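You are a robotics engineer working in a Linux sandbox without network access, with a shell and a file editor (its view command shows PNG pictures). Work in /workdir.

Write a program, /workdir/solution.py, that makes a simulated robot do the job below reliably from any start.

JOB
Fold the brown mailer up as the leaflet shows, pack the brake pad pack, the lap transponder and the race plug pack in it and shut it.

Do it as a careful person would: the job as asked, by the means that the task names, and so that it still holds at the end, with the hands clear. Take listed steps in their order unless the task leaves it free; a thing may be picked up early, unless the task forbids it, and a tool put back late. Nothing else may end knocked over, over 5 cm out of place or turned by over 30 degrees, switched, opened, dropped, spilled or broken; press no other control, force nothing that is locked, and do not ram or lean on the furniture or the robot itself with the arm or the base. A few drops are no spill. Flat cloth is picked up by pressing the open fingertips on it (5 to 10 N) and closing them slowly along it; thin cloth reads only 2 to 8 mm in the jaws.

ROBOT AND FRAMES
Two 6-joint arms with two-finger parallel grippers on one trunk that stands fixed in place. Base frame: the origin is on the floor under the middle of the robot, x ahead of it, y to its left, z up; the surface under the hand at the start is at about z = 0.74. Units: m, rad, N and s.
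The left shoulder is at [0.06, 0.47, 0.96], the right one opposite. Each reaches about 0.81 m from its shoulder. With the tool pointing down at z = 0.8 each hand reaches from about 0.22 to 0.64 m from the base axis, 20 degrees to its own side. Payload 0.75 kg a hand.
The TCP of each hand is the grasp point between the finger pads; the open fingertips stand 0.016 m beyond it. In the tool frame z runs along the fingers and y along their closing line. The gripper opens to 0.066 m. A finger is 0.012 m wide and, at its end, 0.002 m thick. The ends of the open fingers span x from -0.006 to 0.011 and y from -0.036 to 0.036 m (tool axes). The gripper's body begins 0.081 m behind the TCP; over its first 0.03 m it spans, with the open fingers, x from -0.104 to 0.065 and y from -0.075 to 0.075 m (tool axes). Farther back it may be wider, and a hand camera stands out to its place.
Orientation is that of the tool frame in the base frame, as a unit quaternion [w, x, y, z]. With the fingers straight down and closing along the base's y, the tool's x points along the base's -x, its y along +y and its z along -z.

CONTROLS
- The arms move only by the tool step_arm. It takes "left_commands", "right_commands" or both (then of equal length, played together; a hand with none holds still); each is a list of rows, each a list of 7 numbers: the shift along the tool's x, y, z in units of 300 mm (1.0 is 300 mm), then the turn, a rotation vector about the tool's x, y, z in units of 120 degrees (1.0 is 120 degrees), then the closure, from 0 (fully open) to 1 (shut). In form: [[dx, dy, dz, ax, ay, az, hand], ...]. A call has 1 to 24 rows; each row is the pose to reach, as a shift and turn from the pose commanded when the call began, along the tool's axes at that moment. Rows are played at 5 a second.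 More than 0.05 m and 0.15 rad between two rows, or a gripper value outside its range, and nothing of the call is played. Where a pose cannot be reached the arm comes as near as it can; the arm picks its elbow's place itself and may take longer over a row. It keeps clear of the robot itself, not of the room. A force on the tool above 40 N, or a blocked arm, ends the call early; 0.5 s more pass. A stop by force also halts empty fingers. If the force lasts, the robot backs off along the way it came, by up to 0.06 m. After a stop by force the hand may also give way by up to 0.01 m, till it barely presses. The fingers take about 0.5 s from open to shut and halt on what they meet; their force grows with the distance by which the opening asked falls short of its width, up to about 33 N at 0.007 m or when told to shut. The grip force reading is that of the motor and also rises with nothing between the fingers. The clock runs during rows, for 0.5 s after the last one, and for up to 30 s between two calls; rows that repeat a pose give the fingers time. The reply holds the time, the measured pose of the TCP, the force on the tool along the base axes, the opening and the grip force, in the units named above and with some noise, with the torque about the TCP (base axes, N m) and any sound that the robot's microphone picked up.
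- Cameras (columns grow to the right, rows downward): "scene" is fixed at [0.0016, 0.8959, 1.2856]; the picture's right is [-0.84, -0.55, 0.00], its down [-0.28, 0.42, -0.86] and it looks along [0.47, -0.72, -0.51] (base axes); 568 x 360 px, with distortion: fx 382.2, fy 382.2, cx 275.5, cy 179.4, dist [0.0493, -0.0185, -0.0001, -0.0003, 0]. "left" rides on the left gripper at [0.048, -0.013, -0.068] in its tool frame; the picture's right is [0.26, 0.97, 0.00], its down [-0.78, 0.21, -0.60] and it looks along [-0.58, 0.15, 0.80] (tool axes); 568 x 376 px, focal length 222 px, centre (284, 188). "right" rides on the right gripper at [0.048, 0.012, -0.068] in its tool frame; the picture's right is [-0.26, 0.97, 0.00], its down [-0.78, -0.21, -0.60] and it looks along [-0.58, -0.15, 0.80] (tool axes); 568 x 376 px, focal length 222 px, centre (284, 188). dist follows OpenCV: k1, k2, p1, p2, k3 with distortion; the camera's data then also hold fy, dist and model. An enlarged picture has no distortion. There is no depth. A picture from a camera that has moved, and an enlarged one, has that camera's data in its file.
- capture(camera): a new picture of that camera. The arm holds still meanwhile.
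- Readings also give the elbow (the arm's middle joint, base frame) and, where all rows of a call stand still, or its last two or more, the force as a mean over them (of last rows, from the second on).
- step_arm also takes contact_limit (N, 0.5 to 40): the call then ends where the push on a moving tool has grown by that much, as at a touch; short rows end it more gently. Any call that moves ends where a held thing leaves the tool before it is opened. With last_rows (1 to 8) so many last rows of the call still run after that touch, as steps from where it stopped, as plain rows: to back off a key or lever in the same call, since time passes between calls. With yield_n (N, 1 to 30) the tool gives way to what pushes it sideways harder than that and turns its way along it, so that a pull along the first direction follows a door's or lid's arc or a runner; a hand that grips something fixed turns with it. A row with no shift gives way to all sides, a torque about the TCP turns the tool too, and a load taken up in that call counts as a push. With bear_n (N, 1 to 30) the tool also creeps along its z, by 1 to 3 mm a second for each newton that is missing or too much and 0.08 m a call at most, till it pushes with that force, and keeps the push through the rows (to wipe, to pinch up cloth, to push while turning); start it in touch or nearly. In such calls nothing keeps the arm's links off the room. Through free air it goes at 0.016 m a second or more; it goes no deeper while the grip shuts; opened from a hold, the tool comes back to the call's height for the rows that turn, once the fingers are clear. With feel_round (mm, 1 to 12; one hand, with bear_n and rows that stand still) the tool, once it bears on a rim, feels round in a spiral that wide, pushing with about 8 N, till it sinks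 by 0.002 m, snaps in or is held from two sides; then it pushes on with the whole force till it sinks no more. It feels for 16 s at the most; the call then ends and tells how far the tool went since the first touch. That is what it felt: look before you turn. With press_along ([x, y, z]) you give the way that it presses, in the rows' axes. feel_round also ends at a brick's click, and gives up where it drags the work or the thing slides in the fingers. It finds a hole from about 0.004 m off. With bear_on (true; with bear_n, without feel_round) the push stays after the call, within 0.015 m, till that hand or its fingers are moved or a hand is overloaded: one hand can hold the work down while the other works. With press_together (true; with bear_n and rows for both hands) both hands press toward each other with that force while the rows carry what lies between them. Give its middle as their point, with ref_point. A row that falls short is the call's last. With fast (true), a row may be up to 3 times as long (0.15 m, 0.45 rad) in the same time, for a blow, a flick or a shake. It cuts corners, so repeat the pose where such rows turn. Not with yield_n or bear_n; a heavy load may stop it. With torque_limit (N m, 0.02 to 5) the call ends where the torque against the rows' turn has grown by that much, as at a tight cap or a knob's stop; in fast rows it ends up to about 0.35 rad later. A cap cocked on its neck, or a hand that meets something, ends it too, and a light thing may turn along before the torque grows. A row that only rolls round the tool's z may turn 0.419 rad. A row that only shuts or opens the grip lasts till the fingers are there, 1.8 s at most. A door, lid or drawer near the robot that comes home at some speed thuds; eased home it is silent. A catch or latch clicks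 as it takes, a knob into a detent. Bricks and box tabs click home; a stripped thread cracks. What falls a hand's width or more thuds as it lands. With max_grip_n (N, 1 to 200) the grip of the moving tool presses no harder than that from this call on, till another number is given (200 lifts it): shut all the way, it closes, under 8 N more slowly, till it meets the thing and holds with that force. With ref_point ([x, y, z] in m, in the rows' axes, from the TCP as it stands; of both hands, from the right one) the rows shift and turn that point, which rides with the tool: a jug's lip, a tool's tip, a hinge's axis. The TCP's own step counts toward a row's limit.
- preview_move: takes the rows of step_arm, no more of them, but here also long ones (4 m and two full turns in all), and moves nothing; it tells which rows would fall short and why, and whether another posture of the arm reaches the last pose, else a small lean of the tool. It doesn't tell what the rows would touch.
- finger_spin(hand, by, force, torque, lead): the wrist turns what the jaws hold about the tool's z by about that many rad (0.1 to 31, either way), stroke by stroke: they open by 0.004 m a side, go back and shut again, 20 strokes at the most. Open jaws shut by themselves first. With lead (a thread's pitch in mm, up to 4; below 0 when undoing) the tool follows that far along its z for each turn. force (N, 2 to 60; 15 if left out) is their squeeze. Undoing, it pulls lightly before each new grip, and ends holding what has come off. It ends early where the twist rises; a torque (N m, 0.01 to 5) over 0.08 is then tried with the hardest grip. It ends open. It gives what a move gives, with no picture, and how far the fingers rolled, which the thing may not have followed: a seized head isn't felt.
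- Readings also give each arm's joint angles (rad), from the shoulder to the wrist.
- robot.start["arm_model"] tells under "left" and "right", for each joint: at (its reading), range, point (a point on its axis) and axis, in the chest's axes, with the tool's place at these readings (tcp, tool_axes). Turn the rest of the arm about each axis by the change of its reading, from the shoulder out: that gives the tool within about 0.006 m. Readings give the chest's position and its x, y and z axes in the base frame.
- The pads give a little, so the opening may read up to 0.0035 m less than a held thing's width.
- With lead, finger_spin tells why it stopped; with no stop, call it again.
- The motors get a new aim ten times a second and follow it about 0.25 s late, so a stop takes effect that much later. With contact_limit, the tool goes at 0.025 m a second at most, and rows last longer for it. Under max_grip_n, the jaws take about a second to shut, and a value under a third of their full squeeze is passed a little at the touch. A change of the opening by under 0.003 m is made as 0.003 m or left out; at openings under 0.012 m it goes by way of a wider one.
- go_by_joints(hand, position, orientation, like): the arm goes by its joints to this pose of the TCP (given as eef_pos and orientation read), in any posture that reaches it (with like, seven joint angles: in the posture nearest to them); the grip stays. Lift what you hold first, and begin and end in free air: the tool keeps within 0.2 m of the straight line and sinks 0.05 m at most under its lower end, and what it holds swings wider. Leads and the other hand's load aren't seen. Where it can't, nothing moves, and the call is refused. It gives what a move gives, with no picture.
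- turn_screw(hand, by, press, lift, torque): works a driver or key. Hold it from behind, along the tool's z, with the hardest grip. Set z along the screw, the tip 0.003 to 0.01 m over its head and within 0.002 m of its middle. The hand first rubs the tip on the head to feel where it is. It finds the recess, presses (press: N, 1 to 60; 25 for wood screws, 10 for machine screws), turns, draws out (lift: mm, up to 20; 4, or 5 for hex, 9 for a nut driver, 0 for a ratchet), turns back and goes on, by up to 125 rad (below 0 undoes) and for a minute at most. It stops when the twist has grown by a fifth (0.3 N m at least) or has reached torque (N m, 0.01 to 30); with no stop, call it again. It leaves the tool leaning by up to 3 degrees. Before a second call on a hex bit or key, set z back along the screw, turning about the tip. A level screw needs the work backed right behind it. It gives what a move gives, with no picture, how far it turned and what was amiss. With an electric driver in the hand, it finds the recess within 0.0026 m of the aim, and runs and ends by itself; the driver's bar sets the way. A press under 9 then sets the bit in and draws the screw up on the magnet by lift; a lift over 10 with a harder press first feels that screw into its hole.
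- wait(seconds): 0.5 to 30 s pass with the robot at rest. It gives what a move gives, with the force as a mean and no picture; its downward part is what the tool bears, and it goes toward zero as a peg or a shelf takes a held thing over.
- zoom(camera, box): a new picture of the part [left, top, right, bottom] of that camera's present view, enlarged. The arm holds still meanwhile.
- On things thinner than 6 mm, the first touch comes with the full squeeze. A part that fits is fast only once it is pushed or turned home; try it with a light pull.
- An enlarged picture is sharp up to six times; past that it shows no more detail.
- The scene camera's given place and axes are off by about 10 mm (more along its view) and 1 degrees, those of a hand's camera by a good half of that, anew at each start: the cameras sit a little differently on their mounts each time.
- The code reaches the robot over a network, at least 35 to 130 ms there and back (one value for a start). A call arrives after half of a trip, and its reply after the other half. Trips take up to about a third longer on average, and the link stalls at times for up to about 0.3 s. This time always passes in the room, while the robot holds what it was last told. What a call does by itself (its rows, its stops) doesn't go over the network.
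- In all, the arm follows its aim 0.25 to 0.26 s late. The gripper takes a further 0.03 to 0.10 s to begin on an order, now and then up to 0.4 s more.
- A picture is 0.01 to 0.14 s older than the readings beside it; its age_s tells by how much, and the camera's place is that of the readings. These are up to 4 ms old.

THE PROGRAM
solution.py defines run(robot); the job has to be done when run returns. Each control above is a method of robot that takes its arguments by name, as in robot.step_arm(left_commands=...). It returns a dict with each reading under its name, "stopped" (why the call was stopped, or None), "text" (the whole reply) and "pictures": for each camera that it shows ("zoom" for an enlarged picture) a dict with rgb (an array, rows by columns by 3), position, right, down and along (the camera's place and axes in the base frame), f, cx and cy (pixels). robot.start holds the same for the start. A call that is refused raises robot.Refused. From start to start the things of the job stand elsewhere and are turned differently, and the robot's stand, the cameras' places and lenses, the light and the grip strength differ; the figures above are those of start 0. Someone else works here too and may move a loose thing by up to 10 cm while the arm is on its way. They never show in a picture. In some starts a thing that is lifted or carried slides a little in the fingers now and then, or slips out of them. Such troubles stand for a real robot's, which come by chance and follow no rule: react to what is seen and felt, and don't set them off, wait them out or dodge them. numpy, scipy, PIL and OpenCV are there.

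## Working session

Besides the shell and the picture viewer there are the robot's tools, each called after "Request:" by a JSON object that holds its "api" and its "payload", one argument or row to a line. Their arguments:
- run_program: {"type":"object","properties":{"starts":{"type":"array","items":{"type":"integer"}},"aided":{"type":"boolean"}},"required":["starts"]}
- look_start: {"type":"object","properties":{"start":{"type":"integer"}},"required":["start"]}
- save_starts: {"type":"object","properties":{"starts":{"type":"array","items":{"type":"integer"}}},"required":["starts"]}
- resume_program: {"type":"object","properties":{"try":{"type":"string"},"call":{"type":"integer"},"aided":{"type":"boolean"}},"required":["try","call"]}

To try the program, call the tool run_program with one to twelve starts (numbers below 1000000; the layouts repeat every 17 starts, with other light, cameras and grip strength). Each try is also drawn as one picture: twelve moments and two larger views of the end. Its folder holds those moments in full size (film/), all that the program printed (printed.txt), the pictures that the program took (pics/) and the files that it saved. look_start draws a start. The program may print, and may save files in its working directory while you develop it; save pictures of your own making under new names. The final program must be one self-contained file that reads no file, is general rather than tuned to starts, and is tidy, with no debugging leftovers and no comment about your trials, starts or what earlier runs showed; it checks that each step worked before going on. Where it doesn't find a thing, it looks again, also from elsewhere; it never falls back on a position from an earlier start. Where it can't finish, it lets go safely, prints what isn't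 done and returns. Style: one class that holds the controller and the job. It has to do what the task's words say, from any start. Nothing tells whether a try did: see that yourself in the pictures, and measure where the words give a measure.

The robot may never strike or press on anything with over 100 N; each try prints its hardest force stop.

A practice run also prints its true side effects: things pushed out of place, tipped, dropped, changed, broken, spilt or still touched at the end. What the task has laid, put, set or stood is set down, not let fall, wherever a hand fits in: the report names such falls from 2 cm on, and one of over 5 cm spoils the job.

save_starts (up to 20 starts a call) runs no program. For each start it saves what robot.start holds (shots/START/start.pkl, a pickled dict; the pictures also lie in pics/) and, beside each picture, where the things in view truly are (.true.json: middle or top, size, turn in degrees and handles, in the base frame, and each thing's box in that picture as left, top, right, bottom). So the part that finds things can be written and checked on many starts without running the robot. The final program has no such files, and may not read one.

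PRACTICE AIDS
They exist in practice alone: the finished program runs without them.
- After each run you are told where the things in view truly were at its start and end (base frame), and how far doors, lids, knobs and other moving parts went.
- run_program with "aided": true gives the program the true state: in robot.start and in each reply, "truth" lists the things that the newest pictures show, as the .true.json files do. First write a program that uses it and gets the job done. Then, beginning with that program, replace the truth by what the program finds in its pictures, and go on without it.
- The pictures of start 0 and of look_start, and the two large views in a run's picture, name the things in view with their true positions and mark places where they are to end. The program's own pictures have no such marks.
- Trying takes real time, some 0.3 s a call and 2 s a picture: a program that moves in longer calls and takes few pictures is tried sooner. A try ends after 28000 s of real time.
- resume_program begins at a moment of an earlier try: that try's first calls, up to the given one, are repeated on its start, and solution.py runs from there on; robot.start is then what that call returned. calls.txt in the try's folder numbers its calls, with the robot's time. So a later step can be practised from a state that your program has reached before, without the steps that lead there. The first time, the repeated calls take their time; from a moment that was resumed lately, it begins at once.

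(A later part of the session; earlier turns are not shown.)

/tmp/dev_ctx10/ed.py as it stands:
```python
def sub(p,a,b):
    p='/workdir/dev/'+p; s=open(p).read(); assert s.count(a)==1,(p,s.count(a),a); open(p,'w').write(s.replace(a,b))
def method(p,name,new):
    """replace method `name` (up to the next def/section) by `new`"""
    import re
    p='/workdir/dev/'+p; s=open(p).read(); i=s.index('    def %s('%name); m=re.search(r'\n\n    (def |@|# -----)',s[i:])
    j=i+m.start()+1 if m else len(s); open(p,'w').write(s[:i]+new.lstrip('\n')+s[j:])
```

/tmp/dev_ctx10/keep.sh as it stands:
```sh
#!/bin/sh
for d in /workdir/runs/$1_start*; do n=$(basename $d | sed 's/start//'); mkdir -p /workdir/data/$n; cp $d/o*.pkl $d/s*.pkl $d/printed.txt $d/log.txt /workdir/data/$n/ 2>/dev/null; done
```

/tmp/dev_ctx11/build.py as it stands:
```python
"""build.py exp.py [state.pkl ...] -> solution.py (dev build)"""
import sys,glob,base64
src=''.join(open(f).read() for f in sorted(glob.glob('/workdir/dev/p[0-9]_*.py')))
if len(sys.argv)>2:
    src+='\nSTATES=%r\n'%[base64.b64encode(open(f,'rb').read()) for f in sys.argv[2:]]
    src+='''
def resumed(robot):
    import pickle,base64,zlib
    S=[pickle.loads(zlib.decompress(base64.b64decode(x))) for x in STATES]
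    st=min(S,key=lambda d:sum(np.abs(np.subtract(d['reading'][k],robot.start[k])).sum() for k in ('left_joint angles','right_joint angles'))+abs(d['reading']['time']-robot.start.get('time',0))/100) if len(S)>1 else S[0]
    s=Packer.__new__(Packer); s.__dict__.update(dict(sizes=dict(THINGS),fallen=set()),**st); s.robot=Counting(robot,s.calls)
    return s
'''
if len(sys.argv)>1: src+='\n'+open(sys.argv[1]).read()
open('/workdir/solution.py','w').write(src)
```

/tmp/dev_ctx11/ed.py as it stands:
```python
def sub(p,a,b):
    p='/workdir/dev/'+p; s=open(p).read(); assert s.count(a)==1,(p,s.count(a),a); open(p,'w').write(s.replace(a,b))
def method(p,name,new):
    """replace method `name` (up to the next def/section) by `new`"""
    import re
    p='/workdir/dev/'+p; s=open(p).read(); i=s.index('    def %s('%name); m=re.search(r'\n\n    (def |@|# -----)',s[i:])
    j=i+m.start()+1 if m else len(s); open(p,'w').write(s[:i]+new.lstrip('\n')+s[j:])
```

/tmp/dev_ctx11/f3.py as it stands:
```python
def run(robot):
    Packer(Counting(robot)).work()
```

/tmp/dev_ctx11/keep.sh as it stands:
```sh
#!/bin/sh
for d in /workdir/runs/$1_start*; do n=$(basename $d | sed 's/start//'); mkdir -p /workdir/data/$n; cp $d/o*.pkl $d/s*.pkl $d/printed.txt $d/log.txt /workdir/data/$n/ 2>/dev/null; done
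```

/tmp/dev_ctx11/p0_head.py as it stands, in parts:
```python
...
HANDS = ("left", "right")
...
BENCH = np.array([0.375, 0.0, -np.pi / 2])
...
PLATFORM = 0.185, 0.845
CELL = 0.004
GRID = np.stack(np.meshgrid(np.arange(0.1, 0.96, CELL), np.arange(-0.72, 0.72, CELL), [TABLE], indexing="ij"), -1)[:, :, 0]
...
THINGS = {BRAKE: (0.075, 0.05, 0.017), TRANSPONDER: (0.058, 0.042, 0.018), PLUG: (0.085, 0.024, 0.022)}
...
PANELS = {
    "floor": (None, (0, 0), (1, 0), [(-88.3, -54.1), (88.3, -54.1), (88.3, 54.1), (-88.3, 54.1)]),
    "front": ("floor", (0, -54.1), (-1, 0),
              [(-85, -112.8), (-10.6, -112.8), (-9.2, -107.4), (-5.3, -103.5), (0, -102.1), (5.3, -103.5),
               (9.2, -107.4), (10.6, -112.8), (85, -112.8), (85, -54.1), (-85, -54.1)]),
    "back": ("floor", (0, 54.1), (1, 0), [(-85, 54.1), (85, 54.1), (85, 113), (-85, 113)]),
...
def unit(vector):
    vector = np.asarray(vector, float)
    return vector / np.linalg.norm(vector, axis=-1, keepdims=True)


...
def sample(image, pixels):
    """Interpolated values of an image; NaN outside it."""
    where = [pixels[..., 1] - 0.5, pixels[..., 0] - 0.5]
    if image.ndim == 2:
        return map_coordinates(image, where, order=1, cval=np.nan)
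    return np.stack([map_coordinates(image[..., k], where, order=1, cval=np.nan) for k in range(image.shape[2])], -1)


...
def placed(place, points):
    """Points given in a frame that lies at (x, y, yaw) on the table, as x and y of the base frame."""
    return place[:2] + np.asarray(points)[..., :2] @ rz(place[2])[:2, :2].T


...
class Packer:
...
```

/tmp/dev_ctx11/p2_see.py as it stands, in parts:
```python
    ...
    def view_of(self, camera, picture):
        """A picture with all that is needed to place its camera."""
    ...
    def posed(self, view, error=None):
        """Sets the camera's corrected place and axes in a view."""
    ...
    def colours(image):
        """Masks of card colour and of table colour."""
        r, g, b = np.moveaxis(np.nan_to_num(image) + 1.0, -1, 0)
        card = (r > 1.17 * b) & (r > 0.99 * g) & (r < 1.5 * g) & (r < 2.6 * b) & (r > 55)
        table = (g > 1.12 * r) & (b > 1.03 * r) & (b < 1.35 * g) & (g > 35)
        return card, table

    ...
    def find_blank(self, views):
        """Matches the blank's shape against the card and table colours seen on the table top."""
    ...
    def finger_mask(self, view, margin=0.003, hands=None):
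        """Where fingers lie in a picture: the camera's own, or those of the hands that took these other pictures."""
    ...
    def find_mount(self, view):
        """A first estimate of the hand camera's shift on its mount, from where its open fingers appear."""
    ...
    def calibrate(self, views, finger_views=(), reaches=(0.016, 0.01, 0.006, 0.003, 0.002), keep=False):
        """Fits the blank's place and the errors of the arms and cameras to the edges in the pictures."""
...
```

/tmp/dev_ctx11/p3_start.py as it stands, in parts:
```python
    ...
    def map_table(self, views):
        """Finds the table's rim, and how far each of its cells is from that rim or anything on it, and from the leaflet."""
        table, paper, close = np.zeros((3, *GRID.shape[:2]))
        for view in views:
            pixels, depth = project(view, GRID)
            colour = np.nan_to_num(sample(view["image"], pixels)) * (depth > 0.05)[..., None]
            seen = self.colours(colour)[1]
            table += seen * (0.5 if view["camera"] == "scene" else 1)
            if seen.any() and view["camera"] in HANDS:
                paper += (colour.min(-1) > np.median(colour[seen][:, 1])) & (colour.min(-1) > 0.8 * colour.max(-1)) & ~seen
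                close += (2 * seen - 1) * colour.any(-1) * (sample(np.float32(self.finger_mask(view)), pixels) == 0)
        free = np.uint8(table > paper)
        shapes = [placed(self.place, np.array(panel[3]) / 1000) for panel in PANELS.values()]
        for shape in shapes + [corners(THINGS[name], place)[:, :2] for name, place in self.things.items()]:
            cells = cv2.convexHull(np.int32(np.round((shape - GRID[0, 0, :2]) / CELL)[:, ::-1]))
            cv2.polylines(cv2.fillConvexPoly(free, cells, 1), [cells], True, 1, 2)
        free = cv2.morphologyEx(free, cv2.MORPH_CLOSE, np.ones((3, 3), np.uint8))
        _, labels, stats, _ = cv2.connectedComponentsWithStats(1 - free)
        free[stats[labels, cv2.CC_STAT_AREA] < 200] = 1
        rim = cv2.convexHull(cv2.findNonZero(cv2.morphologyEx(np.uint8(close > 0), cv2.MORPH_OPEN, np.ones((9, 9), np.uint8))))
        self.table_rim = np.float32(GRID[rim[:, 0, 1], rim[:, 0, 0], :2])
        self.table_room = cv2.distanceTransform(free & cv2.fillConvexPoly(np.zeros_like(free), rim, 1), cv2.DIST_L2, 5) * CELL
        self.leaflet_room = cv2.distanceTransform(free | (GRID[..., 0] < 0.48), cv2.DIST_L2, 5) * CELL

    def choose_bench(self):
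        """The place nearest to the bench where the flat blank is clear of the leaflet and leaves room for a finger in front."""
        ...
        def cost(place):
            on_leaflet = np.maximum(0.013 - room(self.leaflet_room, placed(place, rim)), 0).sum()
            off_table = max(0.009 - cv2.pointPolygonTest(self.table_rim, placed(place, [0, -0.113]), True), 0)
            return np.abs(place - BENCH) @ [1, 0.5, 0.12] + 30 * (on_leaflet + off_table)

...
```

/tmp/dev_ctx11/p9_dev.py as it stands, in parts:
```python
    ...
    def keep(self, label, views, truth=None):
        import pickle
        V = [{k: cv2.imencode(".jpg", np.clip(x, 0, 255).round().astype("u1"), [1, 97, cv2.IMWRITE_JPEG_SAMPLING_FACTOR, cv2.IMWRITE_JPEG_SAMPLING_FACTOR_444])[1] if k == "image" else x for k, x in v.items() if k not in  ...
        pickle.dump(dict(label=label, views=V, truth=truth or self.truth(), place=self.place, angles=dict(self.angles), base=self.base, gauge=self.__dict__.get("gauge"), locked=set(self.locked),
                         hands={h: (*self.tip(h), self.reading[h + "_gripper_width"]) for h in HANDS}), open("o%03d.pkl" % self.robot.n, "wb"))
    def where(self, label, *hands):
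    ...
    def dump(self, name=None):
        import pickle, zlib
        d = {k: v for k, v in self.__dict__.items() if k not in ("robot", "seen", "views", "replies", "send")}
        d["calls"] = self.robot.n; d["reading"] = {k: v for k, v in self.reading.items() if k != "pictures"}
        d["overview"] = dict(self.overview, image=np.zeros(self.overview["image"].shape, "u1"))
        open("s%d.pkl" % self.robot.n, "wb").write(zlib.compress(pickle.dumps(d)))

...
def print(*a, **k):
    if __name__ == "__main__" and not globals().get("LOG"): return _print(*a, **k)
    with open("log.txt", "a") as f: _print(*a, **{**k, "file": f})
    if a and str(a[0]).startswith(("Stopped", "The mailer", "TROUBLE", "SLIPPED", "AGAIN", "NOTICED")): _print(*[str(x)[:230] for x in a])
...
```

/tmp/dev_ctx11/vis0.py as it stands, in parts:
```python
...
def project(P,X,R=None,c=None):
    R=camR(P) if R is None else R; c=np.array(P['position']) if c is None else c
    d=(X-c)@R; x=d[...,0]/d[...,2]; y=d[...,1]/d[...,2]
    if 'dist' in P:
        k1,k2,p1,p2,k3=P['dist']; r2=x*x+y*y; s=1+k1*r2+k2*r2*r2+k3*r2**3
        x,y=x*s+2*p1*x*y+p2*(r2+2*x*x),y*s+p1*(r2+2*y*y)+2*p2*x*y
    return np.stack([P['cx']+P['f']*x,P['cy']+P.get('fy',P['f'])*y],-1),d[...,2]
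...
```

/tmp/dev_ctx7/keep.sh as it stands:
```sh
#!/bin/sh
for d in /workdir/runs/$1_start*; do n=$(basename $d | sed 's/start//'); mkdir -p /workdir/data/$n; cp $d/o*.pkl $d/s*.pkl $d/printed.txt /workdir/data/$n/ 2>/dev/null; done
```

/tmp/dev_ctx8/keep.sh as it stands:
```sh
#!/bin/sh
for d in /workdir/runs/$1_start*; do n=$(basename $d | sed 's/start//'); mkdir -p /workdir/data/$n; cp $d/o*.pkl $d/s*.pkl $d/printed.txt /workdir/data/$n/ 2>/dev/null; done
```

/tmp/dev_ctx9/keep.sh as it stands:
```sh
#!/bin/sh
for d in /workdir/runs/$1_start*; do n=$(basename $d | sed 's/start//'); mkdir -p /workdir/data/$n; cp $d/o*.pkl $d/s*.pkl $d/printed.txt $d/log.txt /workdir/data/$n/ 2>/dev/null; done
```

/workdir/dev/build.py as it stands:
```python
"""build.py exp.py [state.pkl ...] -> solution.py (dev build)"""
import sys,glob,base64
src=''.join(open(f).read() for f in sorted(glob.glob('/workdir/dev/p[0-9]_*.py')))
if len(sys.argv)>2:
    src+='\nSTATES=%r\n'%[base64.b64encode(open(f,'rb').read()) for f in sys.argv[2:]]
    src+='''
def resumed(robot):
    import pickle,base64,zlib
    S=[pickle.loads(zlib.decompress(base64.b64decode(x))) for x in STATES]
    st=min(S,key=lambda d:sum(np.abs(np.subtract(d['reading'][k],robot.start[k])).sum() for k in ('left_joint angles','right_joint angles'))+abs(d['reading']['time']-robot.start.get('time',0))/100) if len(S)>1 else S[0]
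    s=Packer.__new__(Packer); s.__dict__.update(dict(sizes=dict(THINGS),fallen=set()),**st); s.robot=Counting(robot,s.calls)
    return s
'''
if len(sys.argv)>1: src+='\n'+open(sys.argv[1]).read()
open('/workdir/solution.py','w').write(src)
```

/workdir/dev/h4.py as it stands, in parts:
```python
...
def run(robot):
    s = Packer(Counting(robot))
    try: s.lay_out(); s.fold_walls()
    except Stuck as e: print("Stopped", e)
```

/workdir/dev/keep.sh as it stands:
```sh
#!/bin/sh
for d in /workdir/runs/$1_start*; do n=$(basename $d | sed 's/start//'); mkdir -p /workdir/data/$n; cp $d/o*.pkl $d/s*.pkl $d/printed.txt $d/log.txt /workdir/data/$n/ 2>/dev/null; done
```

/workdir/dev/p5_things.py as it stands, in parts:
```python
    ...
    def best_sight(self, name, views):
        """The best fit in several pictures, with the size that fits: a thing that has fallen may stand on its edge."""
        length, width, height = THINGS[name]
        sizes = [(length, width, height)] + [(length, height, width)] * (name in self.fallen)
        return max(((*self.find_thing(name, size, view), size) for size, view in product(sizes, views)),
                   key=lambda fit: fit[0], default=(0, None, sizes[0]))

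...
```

```bash
cd /workdir && sh dev/keep.sh 071; cut -c1-230 data/071_1019/log.txt; for d in data/063_118 data/069_206 ; do echo $d; grep -A14 "^place" $d/log.txt | cut -c1-170; done
```

```text
survey 0.93 38/0.25 54/0.16 66/0.18 45/0.17 102/0.18 93/0.17 199/0.16 204/0.16 197/0.18 245/0.11 303/0.14 52/0.13 53/0.13
   locate brake pad pack 0.94 [0.385 0.375 1.749] 
   locate lap transponder 0.86 [ 0.507 -0.125  1.693] 
   locate race plug pack 0.94 [ 0.437 -0.254  0.293] 
pick race plug pack right 0.91 [-0.001  0.001 -0.001]
   lifted #29 r [293.8  68.4  27.7]/[-0.5 -1.6 -4.8] g23.2 F[-0. -2. -7.]
aside race plug pack [ 0.47  -0.32   0.293]
   locate race plug pack 0.87 [ 0.471 -0.322  0.296] 
pick lap transponder right 0.85 [ 0.     0.001 -0.045]
   lifted #41 r [175.1 155.9  22.4]/[-0.2 -0.5 -6.1] g41.4 F[-1.  1. -8.]
aside lap transponder [ 0.33  -0.32   2.346]
   locate lap transponder 0.9 [ 0.331 -0.322  2.311] 
press_tracks #51 [ 0.3315  0.0307 -1.451 ] [ 0.39   -0.033  -1.2043] 17
slid ['left', 'right'] 17 17 [-0.0067  0.0112 -0.0361]
press_tracks #58 [ 0.3833 -0.0218 -1.2404] [ 0.39   -0.033  -1.2043] 5
slid ['left', 'right'] 5 5 [ 0.0007  0.0004 -0.0093]
survey 0.94 200/0.15 234/0.25 218/0.25 227/0.14 191/0.35 196/0.09 219/0.17 198/0.20 202/0.18 195/0.20 128/0.27 154/0.15 288/0.15 53/0.17 53/0.14
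place [ 0.016  -0.0325  0.3581] {'brake': array([0.385, 0.375, 1.749]), 'lap t': array([ 0.331, -0.322,  2.311]), 'race ': array([ 0.471, -0.322,  0.296])}
[ready t=99 #85] l [-178.   44.  139.]/[0. 0. 0.] r [103. -62. 138.]/[0. 0. 0.]
[obs t=109 #90] q1.00 moved [0. 0. 0.] back=0 | l [ 6. 92.  5.]/[ 1.7 -0.3 -0.6] r [ 10. -77.  62.]/[-0.4  1.1  1.8]
[raised t=127 #98] l [ 7. 91.  5.]/[ 2.4 -0.9 -0.7] r [ 17. -23. 107.]/[14.9  9.7 -2.6]
[obs t=130 #103] q1.00 moved [-1. -1.  0.] back=2 | l [ 6. 91.  5.]/[ 2.1 -0.8 -0.7] r [  5. -79.  44.]/[ 2.7 -0.4 -3.6]
[raised t=146 #109] l [ 6. 92.  5.]/[ 2.5 -0.9 -0.7] r [  1. -26. 110.]/[ 0.6 -1.5 -5.3]
[obs t=149 #114] q0.97 moved [0. 2. 0.] ERR[ 0.3  3.2 -0.9] back=15 | l [ 6. 92.  5.]/[ 2.4 -1.  -0.7] r [  0. -79.  42.]/[ 0.1 -1.8 -2.7]
[under t=156 #117] l [-29.  18.  29.]/[1.3 0.9 5.3] r [ 20. -70.  43.]/[-1.5  0.5 -0.5]
[obs t=159 #121] q0.94 moved [ 2. -2.  1.] front=40 | l [-29.  16.   6.]/[ 1.  -0.7 -0.4] r [ 23. -63.  41.]/[0.7 0.4 0.6]
[72 t=168 #123] l [-32.  16.   6.]/[ 1.1 -0.7 -0.4] r [ 17. -42.  55.]/[-4.6 -3.  -0.6]
[obs t=174 #129] q0.90 moved [ 1. -1. -0.] front=37 | l [-27.  41.   5.]/[ 1.6  2.1 -0.4] r [ 22. -69.  30.]/[-0.4 -1.  -0.7]
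[front over t=191 #132] l [-29.  42.   5.]/[ 0.9  4.  -0.5] r [29. -5. 31.]/[3.3 2.5 0.7]
Stopped the right arm cannot reach [ 0.365 -0.081  0.821]
data/063_118
place [-0.0026  0.0017  0.025 ] {'brake': array([0.385, 0.376, 1.752]), 'lap t': array([ 0.551, -0.362,  1.644]), 'race ': array([ 0.467, -0.282,  0.285])}
[ready t=86 #75] l [-149.    1.  139.]/[0. 0. 0.] r [151.  -6. 139.]/[0. 0. 0.]
[obs t=94 #80] q1.00 moved [ 0.  0. -0.] back=-0 | l [ 5. 93.  5.]/[ 0.6  0.5 -0.7] r [ 10. -78.  61.]/[ 0.1 -0.4  0.8]
[raised t=112 #88] l [ 5. 93.  5.]/[ 1.   0.7 -0.7] r [  0. -33. 106.]/[ 0.1 -1.7 -4.2]
[obs t=115 #93] q0.99 moved [0. 0. 0.] back=15 | l [ 5. 93.  5.]/[ 0.8  0.7 -0.8] r [  1. -77.  45.]/[ 0.5  0.4 -3.2]
[under t=122 #96] l [-28.  20.  29.]/[2.6 2.7 4.4] r [ 21. -71.  46.]/[-0.7 -0.4  0.5]
[obs t=125 #100] q0.94 moved [ 3. -2.  2.] front=42 | l [-28.  17.   6.]/[ 1.9  0.  -0.3] r [ 24. -61.  43.]/[1.6 0.8 0.4]
[72 t=134 #102] l [-30.  15.   6.]/[ 2.  -0.  -0.1] r [ 18. -43.  55.]/[-3.8 -4.4 -1.4]
[obs t=140 #108] q0.94 moved [ 1. -0. -0.] front=36 | l [-29.  40.   5.]/[-0.1  0.7 -0.3] r [ 22. -67.  32.]/[-0.5  0.5  0.7]
[front over t=156 #111] l [-29.  40.   5.]/[ 0.   1.5 -0.4] r [26. -5. 34.]/[0.7 2.9 4. ]
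[obs t=163 #117] q0.98 moved [ 2. -1.  0.] front=86 back=15 LFE=-14 RFE=-14 | l [-29.  40.   5.]/[ 0.2  1.5 -0.4]
[obs t=175 #124] q0.96 moved [0. 0. 0.] back=15 | l [-151.  141.  102.]/[-0.6  0.8  1.5] r [ -5. -13.   5.]/[-0.1  0.3 -0.6]
[72 t=191 #127] l [-109.   53.  127.]/[-1.4 -0.1 -3.3] r [ -4. -13.   5.]/[-0.1  0.3 -0.6]
[obs t=202 #135] q0.94 moved [ 1.  2. -0.] back=33 | l [-169.  156.   81.]/[-0.9  0.3 -1.9] r [189.  15.   6.]/[-0.   0.3  0.2]
[back over t=224 #139] l [ 2. -1. 38.]/[ 12.4 -11.4   7.9] r [190.  15.   6.]/[0.1 0.6 0.1]
data/069_206
place [-0.012   0.0331  0.2565] {'brake': array([0.37 , 0.362, 1.952]), 'lap t': array([ 0.268, -0.397,  0.184]), 'race ': array([ 0.408, -0.302,  0.345])}
[ready t=109 #91] l [-114.   35.  139.]/[0. 0. 0.] r [179. -40. 140.]/[0. 0. 0.]
[obs t=118 #96] q0.99 moved [ 0.  0. -0.] back=0 | l [ 5. 92.  6.]/[ 0.9  0.1 -0.2] r [  9. -79.  62.]/[-0.7 -1.3  1.5]
[raised t=136 #104] l [ 5. 92.  6.]/[ 1.4  0.2 -0.1] r [  1. -32. 107.]/[ 0.3 -0.6 -3.3]
[obs t=139 #109] q0.99 moved [ 0. -0.  0.] back=16 | l [ 5. 92.  6.]/[ 1.3  0.2 -0.2] r [  1. -78.  47.]/[ 0.  -0.1 -1.3]
[under t=146 #112] l [-26.  18.  27.]/[4.1 0.8 3.1] r [ 21. -70.  50.]/[-0.9  0.   1.4]
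[obs t=148 #116] q0.94 moved [3. 3. 2.] ERR[-1.1  2.3 -0.2] front=42 | l [-28.  16.   6.]/[ 2.5 -0.8  0.3] r [ 22. -61.  48.]/[ 0.5 -2.3  1.3]
[72 t=158 #118] l [-25.  13.   6.]/[ 2.6 -0.8  0.4] r [ 17. -42.  55.]/[-4.7 -3.6 -1.2]
[obs t=164 #124] q0.94 moved [ 1. -2.  0.] front=37 | l [-27.  41.   6.]/[1.3 1.8 0.1] r [ 22. -68.  31.]/[-0.4 -0.3  0.4]
[front over t=180 #127] l [-30.  41.   5.]/[ 1.4  2.7 -0. ] r [28. -4. 32.]/[2.3 3.5 2. ]
[obs t=186 #133] q0.98 moved [ 3. -1.  1.] front=85(88) back=13 LFE=-18 RFE=-17 | l [-30.  41.   6.]/[1.6 2.8 0.1]
[obs t=198 #140] q0.98 moved [ 0. -0.  0.] back=12 | l [-149.  141.  101.]/[1.3 1.2 1.4] r [ -5. -12.   5.]/[-0.1  1.5 -0.4]
[72 t=215 #143] l [-109.   53.  128.]/[-1.6 -0.1 -2.2] r [ -5. -11.   5.]/[-0.1  1.5 -0.4]
[obs t=226 #151] q0.92 moved [0. 1. 0.] back=32 | l [-167.  154.   83.]/[ 0.6 -1.  -0.9] r [187.  15.   5.]/[-1.5  0.2 -0.5]
[back over t=248 #155] l [ 2. -1. 38.]/[ 11.8 -11.3   8.4] r [188.  15.   5.]/[-1.5  0.5 -0.7]
```

```bash
cd /workdir && cat dev/t_slide.py | head -30; cat > dev/t_map.py <<'E'
"""t_map.py DIR...: redo map_table on the first survey; draw to /tmp/a.png"""
import sys,glob,pickle,zlib,os
src=''.join(open(f).read() for f in sorted(glob.glob('/workdir/dev/p[0-9]_*.py'))); exec(src)
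def load(d):
    n=lambda f:int(os.path.basename(f)[1:-4])
    st=pickle.loads(zlib.decompress(open(min(glob.glob(d+'/s*.pkl'),key=n),'rb').read()))
    s=Packer.__new__(Packer); s.__dict__.update(dict(sizes=dict(THINGS),fallen=set()),**st)
    O=[pickle.load(open(f,'rb')) for f in sorted(glob.glob(d+'/o*.pkl'),key=n)[:1]]
    return s,O[0]
if __name__=='__main__':
    for d in sys.argv[1:]:
        s,o=load(d); print(d,o['label'],len(o['views']))
E
python3 dev/t_map.py data/071_1019 data/069_206; ls data/071_1019 | head -30; ls runs | tail -30
```

```text
exec(open('/workdir/dev/obs.py').read())
cv2.setNumThreads(1)
def one(d):
    o=next(o for o in map(obs,sorted(glob.glob(d+'/o0*.pkl'))) if o['label']=='survey')
    s=Packer(Fake(shot(0))); s.place=o['place']
    for n in THINGS: s.things[n]=max((s.find_thing(n,v) for v in o['views']),key=lambda f:f[0])[1]
    s.map_table(o['views']); b=s.choose_bench(); out=[]; rng=np.random.default_rng(0)
    for k in range(12):
        s.place=o['place']+(k>0)*rng.normal(size=3)*[.015,.03,.2]
        try:
            for n in range(18):
                if s.lies_at(b,(.003,.008,.035)): break
                w=s.way_to(b); t=s.press_tracks(w[:30]); s.place=s.place+.85*(w[len(t['left'])-1]-s.place)
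        except Stuck: n='X%d'%n
        out.append(n)
    return d[14:],(b-BENCH).round(3),*out
from multiprocessing import Pool
D={}
for d in sorted(glob.glob('/workdir/data/06*')): D[int(d.split('_')[1])%17]=d
for r in Pool(2).imap(one,[D[k] for k in sorted(D)]): print(*r)
data/071_1019 locate 3
data/069_206 locate 3
log.txt
o020.pkl
o026.pkl
o035.pkl
o038.pkl
o047.pkl
o085.pkl
o090.pkl
o103.pkl
o114.pkl
o121.pkl
o129.pkl
printed.txt
s103.pkl
s109.pkl
s114.pkl
s117.pkl
s121.pkl
s123.pkl
s129.pkl
s132.pkl
s51.pkl
s58.pkl
s85.pkl
s90.pkl
s98.pkl
065_start107
065_start108
065_start110
065_start113
065_start114
065_start116
065_start117
066_start107
067_start110
068_start110
069_start204
069_start205
069_start206
069_start207
069_start208
069_start209
069_start210
069_start211
069_start212
070_start1012
070_start1013
070_start1014
070_start1015
070_start1016
070_start1017
070_start1018
070_start1019
070_start1020
070_start1021
071_start1019
```

```bash
cd /workdir && cat > dev/t_map.py <<'E'
"""t_map.py DIR...: draw the stored table maps to /tmp/a.png"""
import sys,glob,pickle,zlib,os
src=''.join(open(f).read() for f in sorted(glob.glob('/workdir/dev/p[0-9]_*.py'))); exec(src)
def load(d):
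    n=lambda f:int(os.path.basename(f)[1:-4])
    st=pickle.loads(zlib.decompress(open(min(glob.glob(d+'/s*.pkl'),key=n),'rb').read()))
    s=Packer.__new__(Packer); s.__dict__.update(dict(sizes=dict(THINGS),fallen=set()),**st)
    return s
def draw(s,name):
    im=np.zeros((*GRID.shape[:2],3),'u1'); im[s.table_room>0]=(120,120,60); im[s.leaflet_room==0]=(255,255,255)
    px=lambda p:np.int32((p-GRID[0,0,:2])/CELL)[:,::-1]
    cv2.polylines(im,[px(s.table_rim)],True,(0,255,0)); b=s.choose_bench()
    for p in PANELS.values(): cv2.polylines(im,[px(placed(b,np.array(p[3])/1000))],True,(0,140,255))
    im=im[::-1,::-1].copy(); cv2.putText(im,name,(3,205),0,.45,(0,255,255)); return im,b
if __name__=='__main__':
    I=[]
    for d in sys.argv[1:]:
        s=load(d); im,b=draw(s,d[-8:]); I.append(im); print(d,int(d.split('_')[1])%17,((b-BENCH)*[1000,1000,57.3]).round(0),'edge %.3f'%(0.3-cv2.pointPolygonTest(s.table_rim,(0.3,0),True)))
    I=I[:6]; I+=[I[0]*0]*(-len(I)%3); cv2.imwrite('/tmp/a.png',np.vstack([np.hstack(I[k:k+3]) for k in range(0,len(I),3)]))
E
python3 dev/t_map.py data/071_1019 data/063_118 data/069_206 data/069_20[457-9] data/069_21* data/065* data/063_10[3-69] data/063_11[125]
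```

```text
data/071_1019 16 [ 15. -33.  21.] edge 0.299
data/063_118 16 [0. 0. 0.] edge 0.208
data/069_206 2 [-10.  33.  15.] edge 0.162
data/069_204 0 [0. 0. 0.] edge 0.239
data/069_205 1 [5. 0. 0.] edge 0.255
data/069_207 3 [0. 0. 0.] edge 0.238
data/069_208 4 [-10.  22.   0.] edge 0.171
data/069_209 5 [0. 0. 0.] edge 0.218
data/069_210 6 [5. 0. 0.] edge 0.256
data/069_211 7 [0. 0. 0.] edge 0.227
data/069_212 8 [15.  0.  0.] edge 0.264
data/065_102 0 [0. 0. 0.] edge 0.239
data/065_107 5 [0. 0. 0.] edge 0.218
data/065_108 6 [5. 0. 0.] edge 0.256
data/065_110 8 [15.  0.  0.] edge 0.264
data/065_113 11 [0. 0. 0.] edge 0.232
data/065_114 12 [0. 0. 0.] edge 0.217
data/065_116 14 [0. 0. 0.] edge 0.185
data/065_117 15 [0. 0. 0.] edge 0.210
data/063_103 1 [5. 0. 0.] edge 0.254
data/063_104 2 [-10.  33.  15.] edge 0.160
data/063_105 3 [0. 0. 0.] edge 0.241
data/063_106 4 [-10.  22.   0.] edge 0.170
data/063_109 7 [0. 0. 0.] edge 0.227
data/063_111 9 [0. 0. 0.] edge 0.217
data/063_112 10 [-10.  33.   0.] edge 0.210
data/063_115 13 [ 0. 33. 21.] edge 0.165
```

View /tmp/a.png

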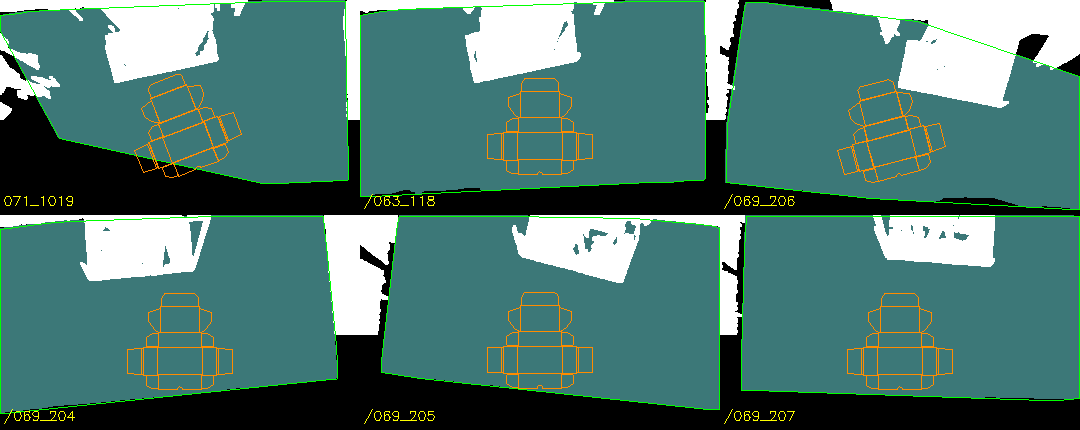

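```bash
cd /workdir && cat dev/obs.py | head -40; cat > /tmp/v.py <<'E'
import sys,glob
sys.path.insert(0,'/workdir/dev')
from t_map import *
s=load('/workdir/data/071_1019'); print(s.balance)
fs=sorted(glob.glob('/workdir/runs/071_start1019/pics/*left.png'))[:5]
I=[];M=[]
for f in fs:
    rgb=cv2.imread(f)[...,::-1]; im=cv2.GaussianBlur(rgb.astype(np.float32),(0,0),.6)*s.balance['left']; c,t=s.colours(im)
    I.append(cv2.resize(np.clip(im,0,255).astype('u1')[...,::-1],None,fx=.45,fy=.45,interpolation=cv2.INTER_AREA)); M.append(cv2.resize(np.uint8(np.dstack([t*255,t*255,c*255])),None,fx=.45,fy=.45,interpolation=cv2.INTER_AREA))
cv2.imwrite('/tmp/a.png',np.vstack([np.hstack(I),np.hstack(M)]))
E
python3 /tmp/v.py
```

```text
exec(open('/workdir/dev/lib.py').read())
def obs(f):
    o=pickle.load(open(f,'rb'))
    for v in o['views']: v['image']=cv2.imdecode(v['image'],1).astype('f4')
    return o
def key(n): return n.replace(" wall", "").replace("lid wing", "wing").replace(" flap", "")
def truth_state(o):
    d=o['truth']; ang=dict(o['angles']); known=set()
    for n,t in d.items():
        if 'now' in t and key(n) in ang: ang[key(n)]=t['now']; known.add(key(n))
    m=d.get('brown mailer')
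    place=np.r_[m['centre'][:2],np.radians(m['yaw'])]+o['gauge'] if m else o['place']
    return place,ang,known,m
def wire(im,view,place,angles,base='floor',col=(0,255,0),k=1):
    F=panel_frames(angles,base); R=rz(place[2]); o=np.r_[place[:2],TABLE]
    for n,(sh,ax) in F.items():
        p=np.c_[np.array(PANELS[n][3],float),np.full(len(PANELS[n][3]),CARD/2)]
        w=o+(sh+p@ax.T)@R.T/1000
        for a,b in zip(w,np.roll(w,-1,0)):
            px,d=project(view,np.linspace(a,b,12))
            for q,e in zip(px,d):
                if e>.02 and abs(q).max()<3000: cv2.circle(im,(int(q[0]*k*16-8),int(q[1]*k*16-8)),10,col,-1,cv2.LINE_AA,4)
def bright(im): return np.ascontiguousarray((255*(np.clip(im,0,255)/255.)**.8).astype('u1'))
```

View /tmp/a.png

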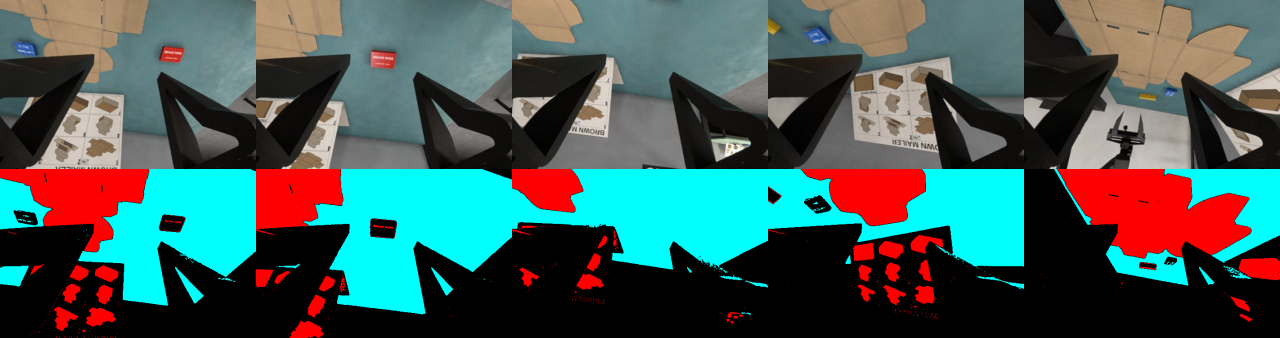

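```bash
cd /workdir && sed -i "s/left.png'))\[:5\]/right.png'))[1:6]/; s/balance\['left'\]/balance['right']/" /tmp/v.py && python3 /tmp/v.py; ls runs/071_start1019/pics | head -40 | grep png | tr '\n' ' '; cat runs/071_start1019/pics/000_left.json
```

```text
000_left.png 000_right.png 000_scene.png 004_left.png 005_right.png 008_left.png 009_right.png 011_left.png 012_right.png 013_zoom.png 014_zoom.png 017_left.png 018_right.png 020_left.png 021_right.png 022_scene.png 029_right.png 038_right.png 044_right.png 053_right.png {"position": [0.3204, 0.1861, 1.1053], "right": [-0.252, 0.9677, 0.012], "down": [0.7843, 0.197, 0.5882], "along": [0.5668, 0.1577, -0.8086], "f": 221.8, "cx": 284.0, "cy": 188.0, "age_s": 0.128}
```

View /tmp/a.png

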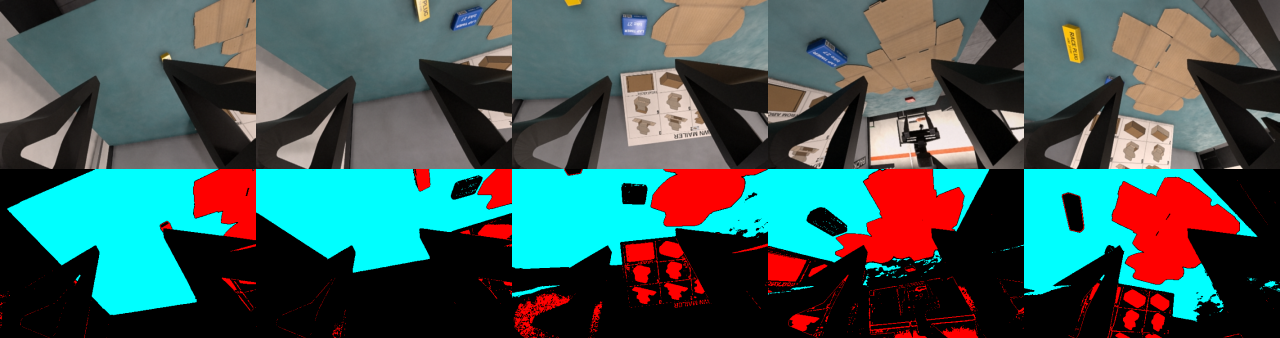

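```bash
cd /workdir && cat > dev/t_map2.py <<'E'
"""rebuild the first survey of runs from their pictures (cached in data/survey), redo map_table and choose_bench"""
import sys,json
sys.path.insert(0,'/workdir/dev')
from t_map import *
cv2.setNumThreads(1)
REF=load('/workdir/data/071_1019').reading
class Fake:
    start=dict(REF,left_gripper_width=.066,right_gripper_width=.066); n=0
def pic(f):
    p=json.load(open(f[:-4]+'.json')); p['rgb']=cv2.imread(f)[...,::-1]; return p
def survey(run):
    c='/workdir/data/survey/%s.pkl'%os.path.basename(run)
    if not os.path.exists(c):
        fs=sorted(glob.glob(run+'/pics/*.png'))[:16]; s=Packer(Fake()); cam=lambda f:f[:-4].split('_')[-1]
        V=[s.view_of(cam(f),pic(f)) for f in fs[:3]]
        for v in V[:2]: s.find_mount(v); s.posed(v)
        sc,s.place=s.find_blank(V)
        if sc>.4: s.calibrate(V,V[:2])
        V=[s.view_of(cam(f),pic(f)) for f in fs[3:] if cam(f)!='zoom']; F=[s.view_of(h,pic(f)) for h,f in zip(HANDS,[f for f in fs if cam(f)=='zoom'])]
        sc,s.place=s.find_blank(V[-5:]); s.calibrate(V,F,keep=True)
        fits={n:s.best_sight(n,V) for n in THINGS}
        for v in V: v['image']=np.clip(v['image'],0,255).round().astype('u1')
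        pickle.dump((V,s.place,fits),open(c,'wb'))
    V,place,fits=pickle.load(open(c,'rb')); s=Packer(Fake()); s.place=place; s.things={n:f[1] for n,f in fits.items()}
    for v in V: v['image']=v['image'].astype('f4')
    return s,V,fits
def one(run):
    s,V,fits=survey(run); s.map_table(V); im,b=draw(s,run.split('start')[1])
    e=[0.3-cv2.pointPolygonTest(s.table_rim,(0.3,y),True) for y in (.25,0,-.25)]
    return int(run.split('start')[1]),im,'%s e%s f%.2f'%(((b-BENCH)*[1000,1000,57.3]).round().astype(int),(np.array(e)*1000).round().astype(int),min(f[0] for f in fits.values()))
if __name__=='__main__':
    os.makedirs('/workdir/data/survey',exist_ok=True)
    from multiprocessing import Pool
    runs=[r for n in sys.argv[1:] for r in glob.glob('/workdir/runs/%s_*'%n) if os.path.exists(r+'/pics/000_left.png') or os.path.exists('/workdir/data/survey/%s.pkl'%os.path.basename(r))]
    R=sorted(Pool(2).map(one,runs),key=lambda r:(r[0]%17,r[0]))
    for L in range(17): print(L,' | '.join('%d %s'%(r[0],r[2]) for r in R if r[0]%17==L))
    I=[cv2.resize(r[1],None,fx=.5,fy=.5,interpolation=cv2.INTER_AREA) for r in R]; I+=[I[0]*0]*(-len(I)%7); cv2.imwrite('/tmp/a.png',np.vstack([np.hstack(I[k:k+7]) for k in range(0,len(I),7)]))
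E
cat > /tmp/e.py <<'E'
exec(open('/workdir/dev/ed.py').read())
sub('p3_start.py','''                close += (2 * seen - 1) * colour.any(-1) * (sample(np.float32(self.finger_mask(view)), pixels) == 0)
''','''                # Seen at a low angle, the table may shine and lose its colour.
                weight = colour.any(-1) * unit(view["at"] - GRID)[..., 2] ** 3
                close += (seen - 0.5) * weight * (sample(np.float32(self.finger_mask(view)), pixels) == 0)
''')
sub('p3_start.py','+ 30 * (on_leaflet + off_table)','+ 30 * on_leaflet + 3 * off_table')
sub('p9_dev.py','open("o%03d.pkl" % self.robot.n, "wb")','open("o%03d.pkl" % (self.robot.n - (label == "survey")), "wb")')
E
python3 /tmp/e.py; df -h /workdir | tail -1; time python3 dev/t_map2.py 063 065 069 070
```

```text
/dev/vda        252G  7.4G   74G  10% /
real	0m59.236s
user	1m44.794s
sys	0m2.705s
```

View /tmp/a.png

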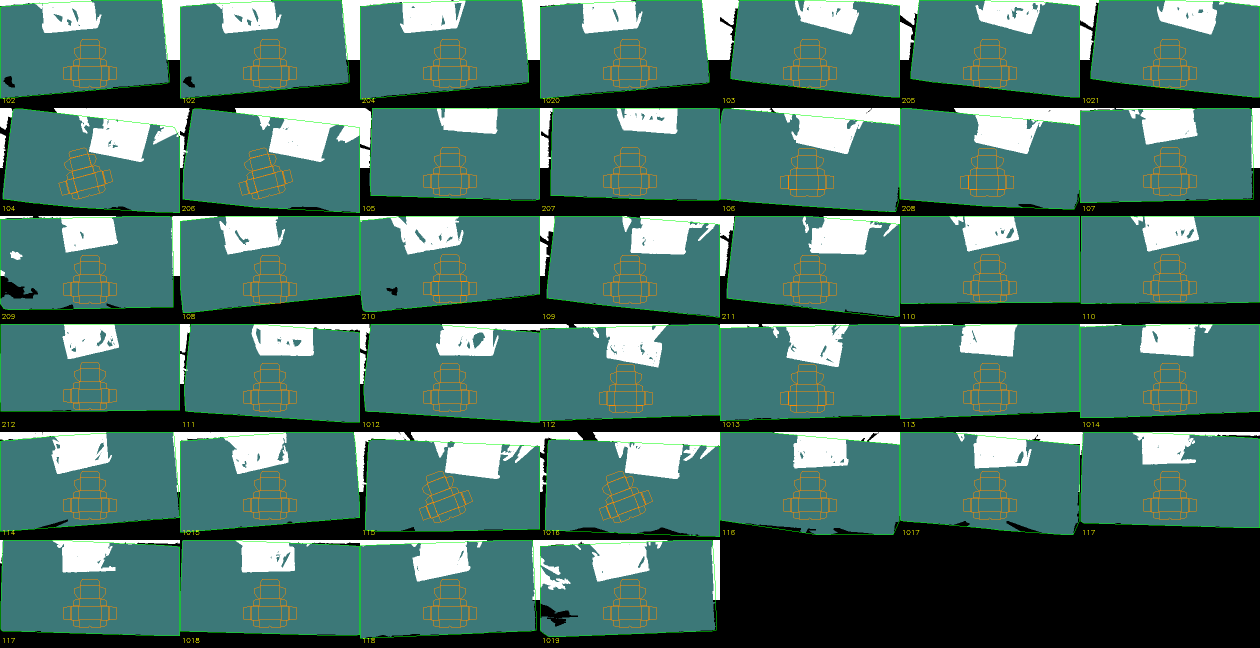

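```bash
cd /workdir && rm -f log.txt && cat > /tmp/e.py <<'E'
exec(open('/workdir/dev/ed.py').read())
s=open('/workdir/dev/p3_start.py').read()
i=s.index('            seen = self.colours(colour)[1]\n'); j=s.index('        free = np.uint8(table > paper)')
s=s[:i]+'''            # Seen at a low angle, the table may shine and lose its colour, so steep views count most.
            seen, weight = self.colours(colour)[1], colour.any(-1) * unit(view["at"] - GRID)[..., 2] ** 3
            table += seen * weight * (0.5 if view["camera"] == "scene" else 1)
            if seen.any() and view["camera"] in HANDS:
                white = colour.min(-1) > np.maximum(np.median(colour[seen][:, 1]), 0.8 * colour.max(-1))
                paper += (white & ~seen) * weight
                close += (seen - 0.5) * weight * (sample(np.float32(self.finger_mask(view)), pixels) == 0)
'''+s[j:]
open('/workdir/dev/p3_start.py','w').write(s)
sub('t_map.py','def load(d):','print=_print\ndef load(d):')
E
python3 /tmp/e.py; python3 dev/t_map2.py 063 065 069 070 | sed 's/  */ /g'
```

```text
0 102 [0 0 0] e[215 238 260] f0.84 | 102 [0 0 0] e[215 238 260] f0.84 | 204 [0 0 0] e[211 235 259] f0.82 | 1020 [0 0 0] e[213 236 259] f0.84
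1 103 [0 0 0] e[281 253 225] f0.90 | 205 [0 0 0] e[281 253 225] f0.89 | 1021 [0 0 0] e[282 254 227] f0.89
2 104 [-10 33 15] e[180 160 143] f0.80 | 206 [-10 33 15] e[182 162 148] f0.82
3 105 [0 0 0] e[246 238 230] f0.88 | 207 [0 0 0] e[245 238 230] f0.85
4 106 [-10 22 0] e[190 170 155] f0.80 | 208 [-10 22 0] e[190 171 162] f0.85
5 107 [0 0 0] e[210 215 221] f0.90 | 209 [0 0 0] e[212 216 221] f0.91
6 108 [0 0 0] e[228 254 280] f0.85 | 210 [5 0 0] e[229 255 281] f0.87
7 109 [0 0 0] e[253 227 200] f0.91 | 211 [0 0 0] e[251 222 192] f0.86
8 110 [10 0 0] e[262 264 265] f0.89 | 110 [10 0 0] e[262 263 264] f0.89 | 212 [10 0 0] e[264 264 266] f0.83
9 111 [0 0 0] e[233 217 200] f0.87 | 1012 [0 0 0] e[233 216 200] f0.89
10 112 [-10 33 0] e[200 208 215] f0.87 | 1013 [-10 22 0] e[201 208 215] f0.86
11 113 [0 0 0] e[221 230 240] f0.82 | 1014 [0 0 0] e[221 230 240] f0.83
12 114 [0 0 0] e[196 216 236] f0.89 | 1015 [0 0 0] e[193 214 235] f0.87
13 115 [ 0 33 21] e[165 165 170] f0.90 | 1016 [ 0 33 21] e[157 148 140] f0.90
14 116 [0 0 0] e[184 147 136] f0.73 | 1017 [0 0 0] e[207 184 163] f0.74
15 117 [0 0 0] e[216 209 201] f0.81 | 117 [0 0 0] e[217 209 202] f0.81 | 1018 [0 0 0] e[215 208 201] f0.83
16 118 [0 0 0] e[193 204 214] f0.84 | 1019 [0 0 0] e[196 206 215] f0.86
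```

View /tmp/a.png

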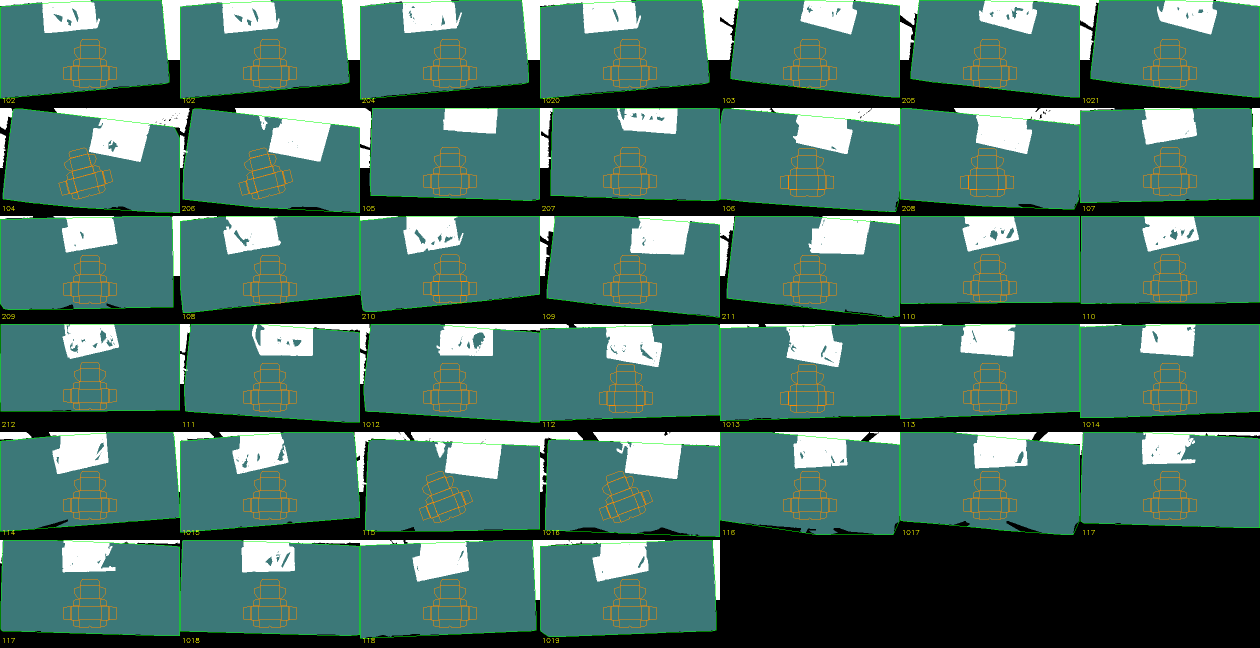

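```bash
cd /workdir && cat > /tmp/v.py <<'E'
import sys
sys.path.insert(0,'/workdir/dev')
from t_map2 import *
I=[]
for run,lim in (('065_start116',lambda y:0.184+y*.088-.012),('070_start1016',lambda y:.153+0*y)):
    s,V,_=survey('/workdir/runs/'+run); best=[]
    for k,v in enumerate(V[:-1]):
        px,d=project(v,GRID); c=np.nan_to_num(sample(v['image'],px))*(d>.05)[...,None]; seen=s.colours(c)[1]&(sample(np.float32(s.finger_mask(v)),px)==0)&(GRID[...,0]<lim(GRID[...,1]))
        best.append((seen.sum(),k,px[seen],c[seen]))
    for n,k,px,c in sorted(best,key=lambda b:-b[0])[:2]:
        im=V[k]['image'].astype('u1')[...,::-1].copy(); print(run,k,n,c.mean(0).round())
        im=(255*(im/255.)**.7).astype('u1')
        for p in px: cv2.circle(im,(int(p[0]),int(p[1])),1,(0,0,255),-1)
        I.append(cv2.resize(im,None,fx=.55,fy=.55,interpolation=cv2.INTER_AREA))
cv2.imwrite('/tmp/a.png',np.hstack(I))
E
python3 /tmp/v.py
```

```text
065_start116 8 256 [43. 51. 53.]
065_start116 6 4 [31. 36. 37.]
070_start1016 6 338 [67. 88. 89.]
070_start1016 7 32 [28. 42. 44.]
```

View /tmp/a.png

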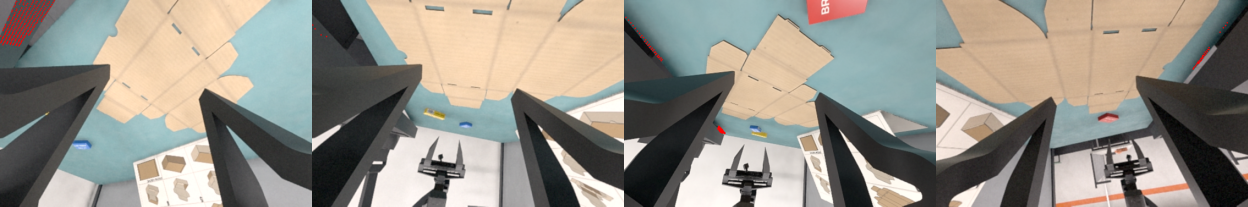

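```bash
cd /workdir && cat > /tmp/e.py <<'E'
exec(open('/workdir/dev/ed.py').read())
sub('p3_start.py','''        rim = cv2.convexHull(cv2.findNonZero(cv2.morphologyEx(np.uint8(close > 0), cv2.MORPH_OPEN, np.ones((9, 9), np.uint8))))
''','''        top = np.uint8((close > 0) & (GRID[..., 0] > PLATFORM[0]))
        rim = cv2.convexHull(cv2.findNonZero(cv2.morphologyEx(top, cv2.MORPH_OPEN, np.ones((9, 9), np.uint8))))
''')
sub('p3_start.py','max(0.009 - cv2.pointPolygonTest','max(0.012 - cv2.pointPolygonTest')
E
python3 /tmp/e.py; python3 dev/t_map2.py 063 065 069 070 | sed 's/  */ /g; s/ f0\...//g' | egrep "^(1|6|8|13|14|16) "; python3 dev/build.py dev/f3.py
```

```text
1 103 [5 0 0] e[281 253 225] | 205 [5 0 0] e[281 253 225] | 1021 [5 0 0] e[282 254 227]
6 108 [5 0 0] e[228 254 280] | 210 [5 0 0] e[229 255 281]
8 110 [15 0 0] e[262 264 265] | 110 [15 0 0] e[262 263 264] | 212 [15 0 0] e[264 264 266]
13 115 [ 0 33 21] e[188 188 188] | 1016 [ 0 33 21] e[188 188 188]
14 116 [0 0 0] e[208 188 188] | 1017 [0 0 0] e[207 188 188]
16 118 [0 0 0] e[199 207 216] | 1019 [0 0 0] e[199 207 216]
```

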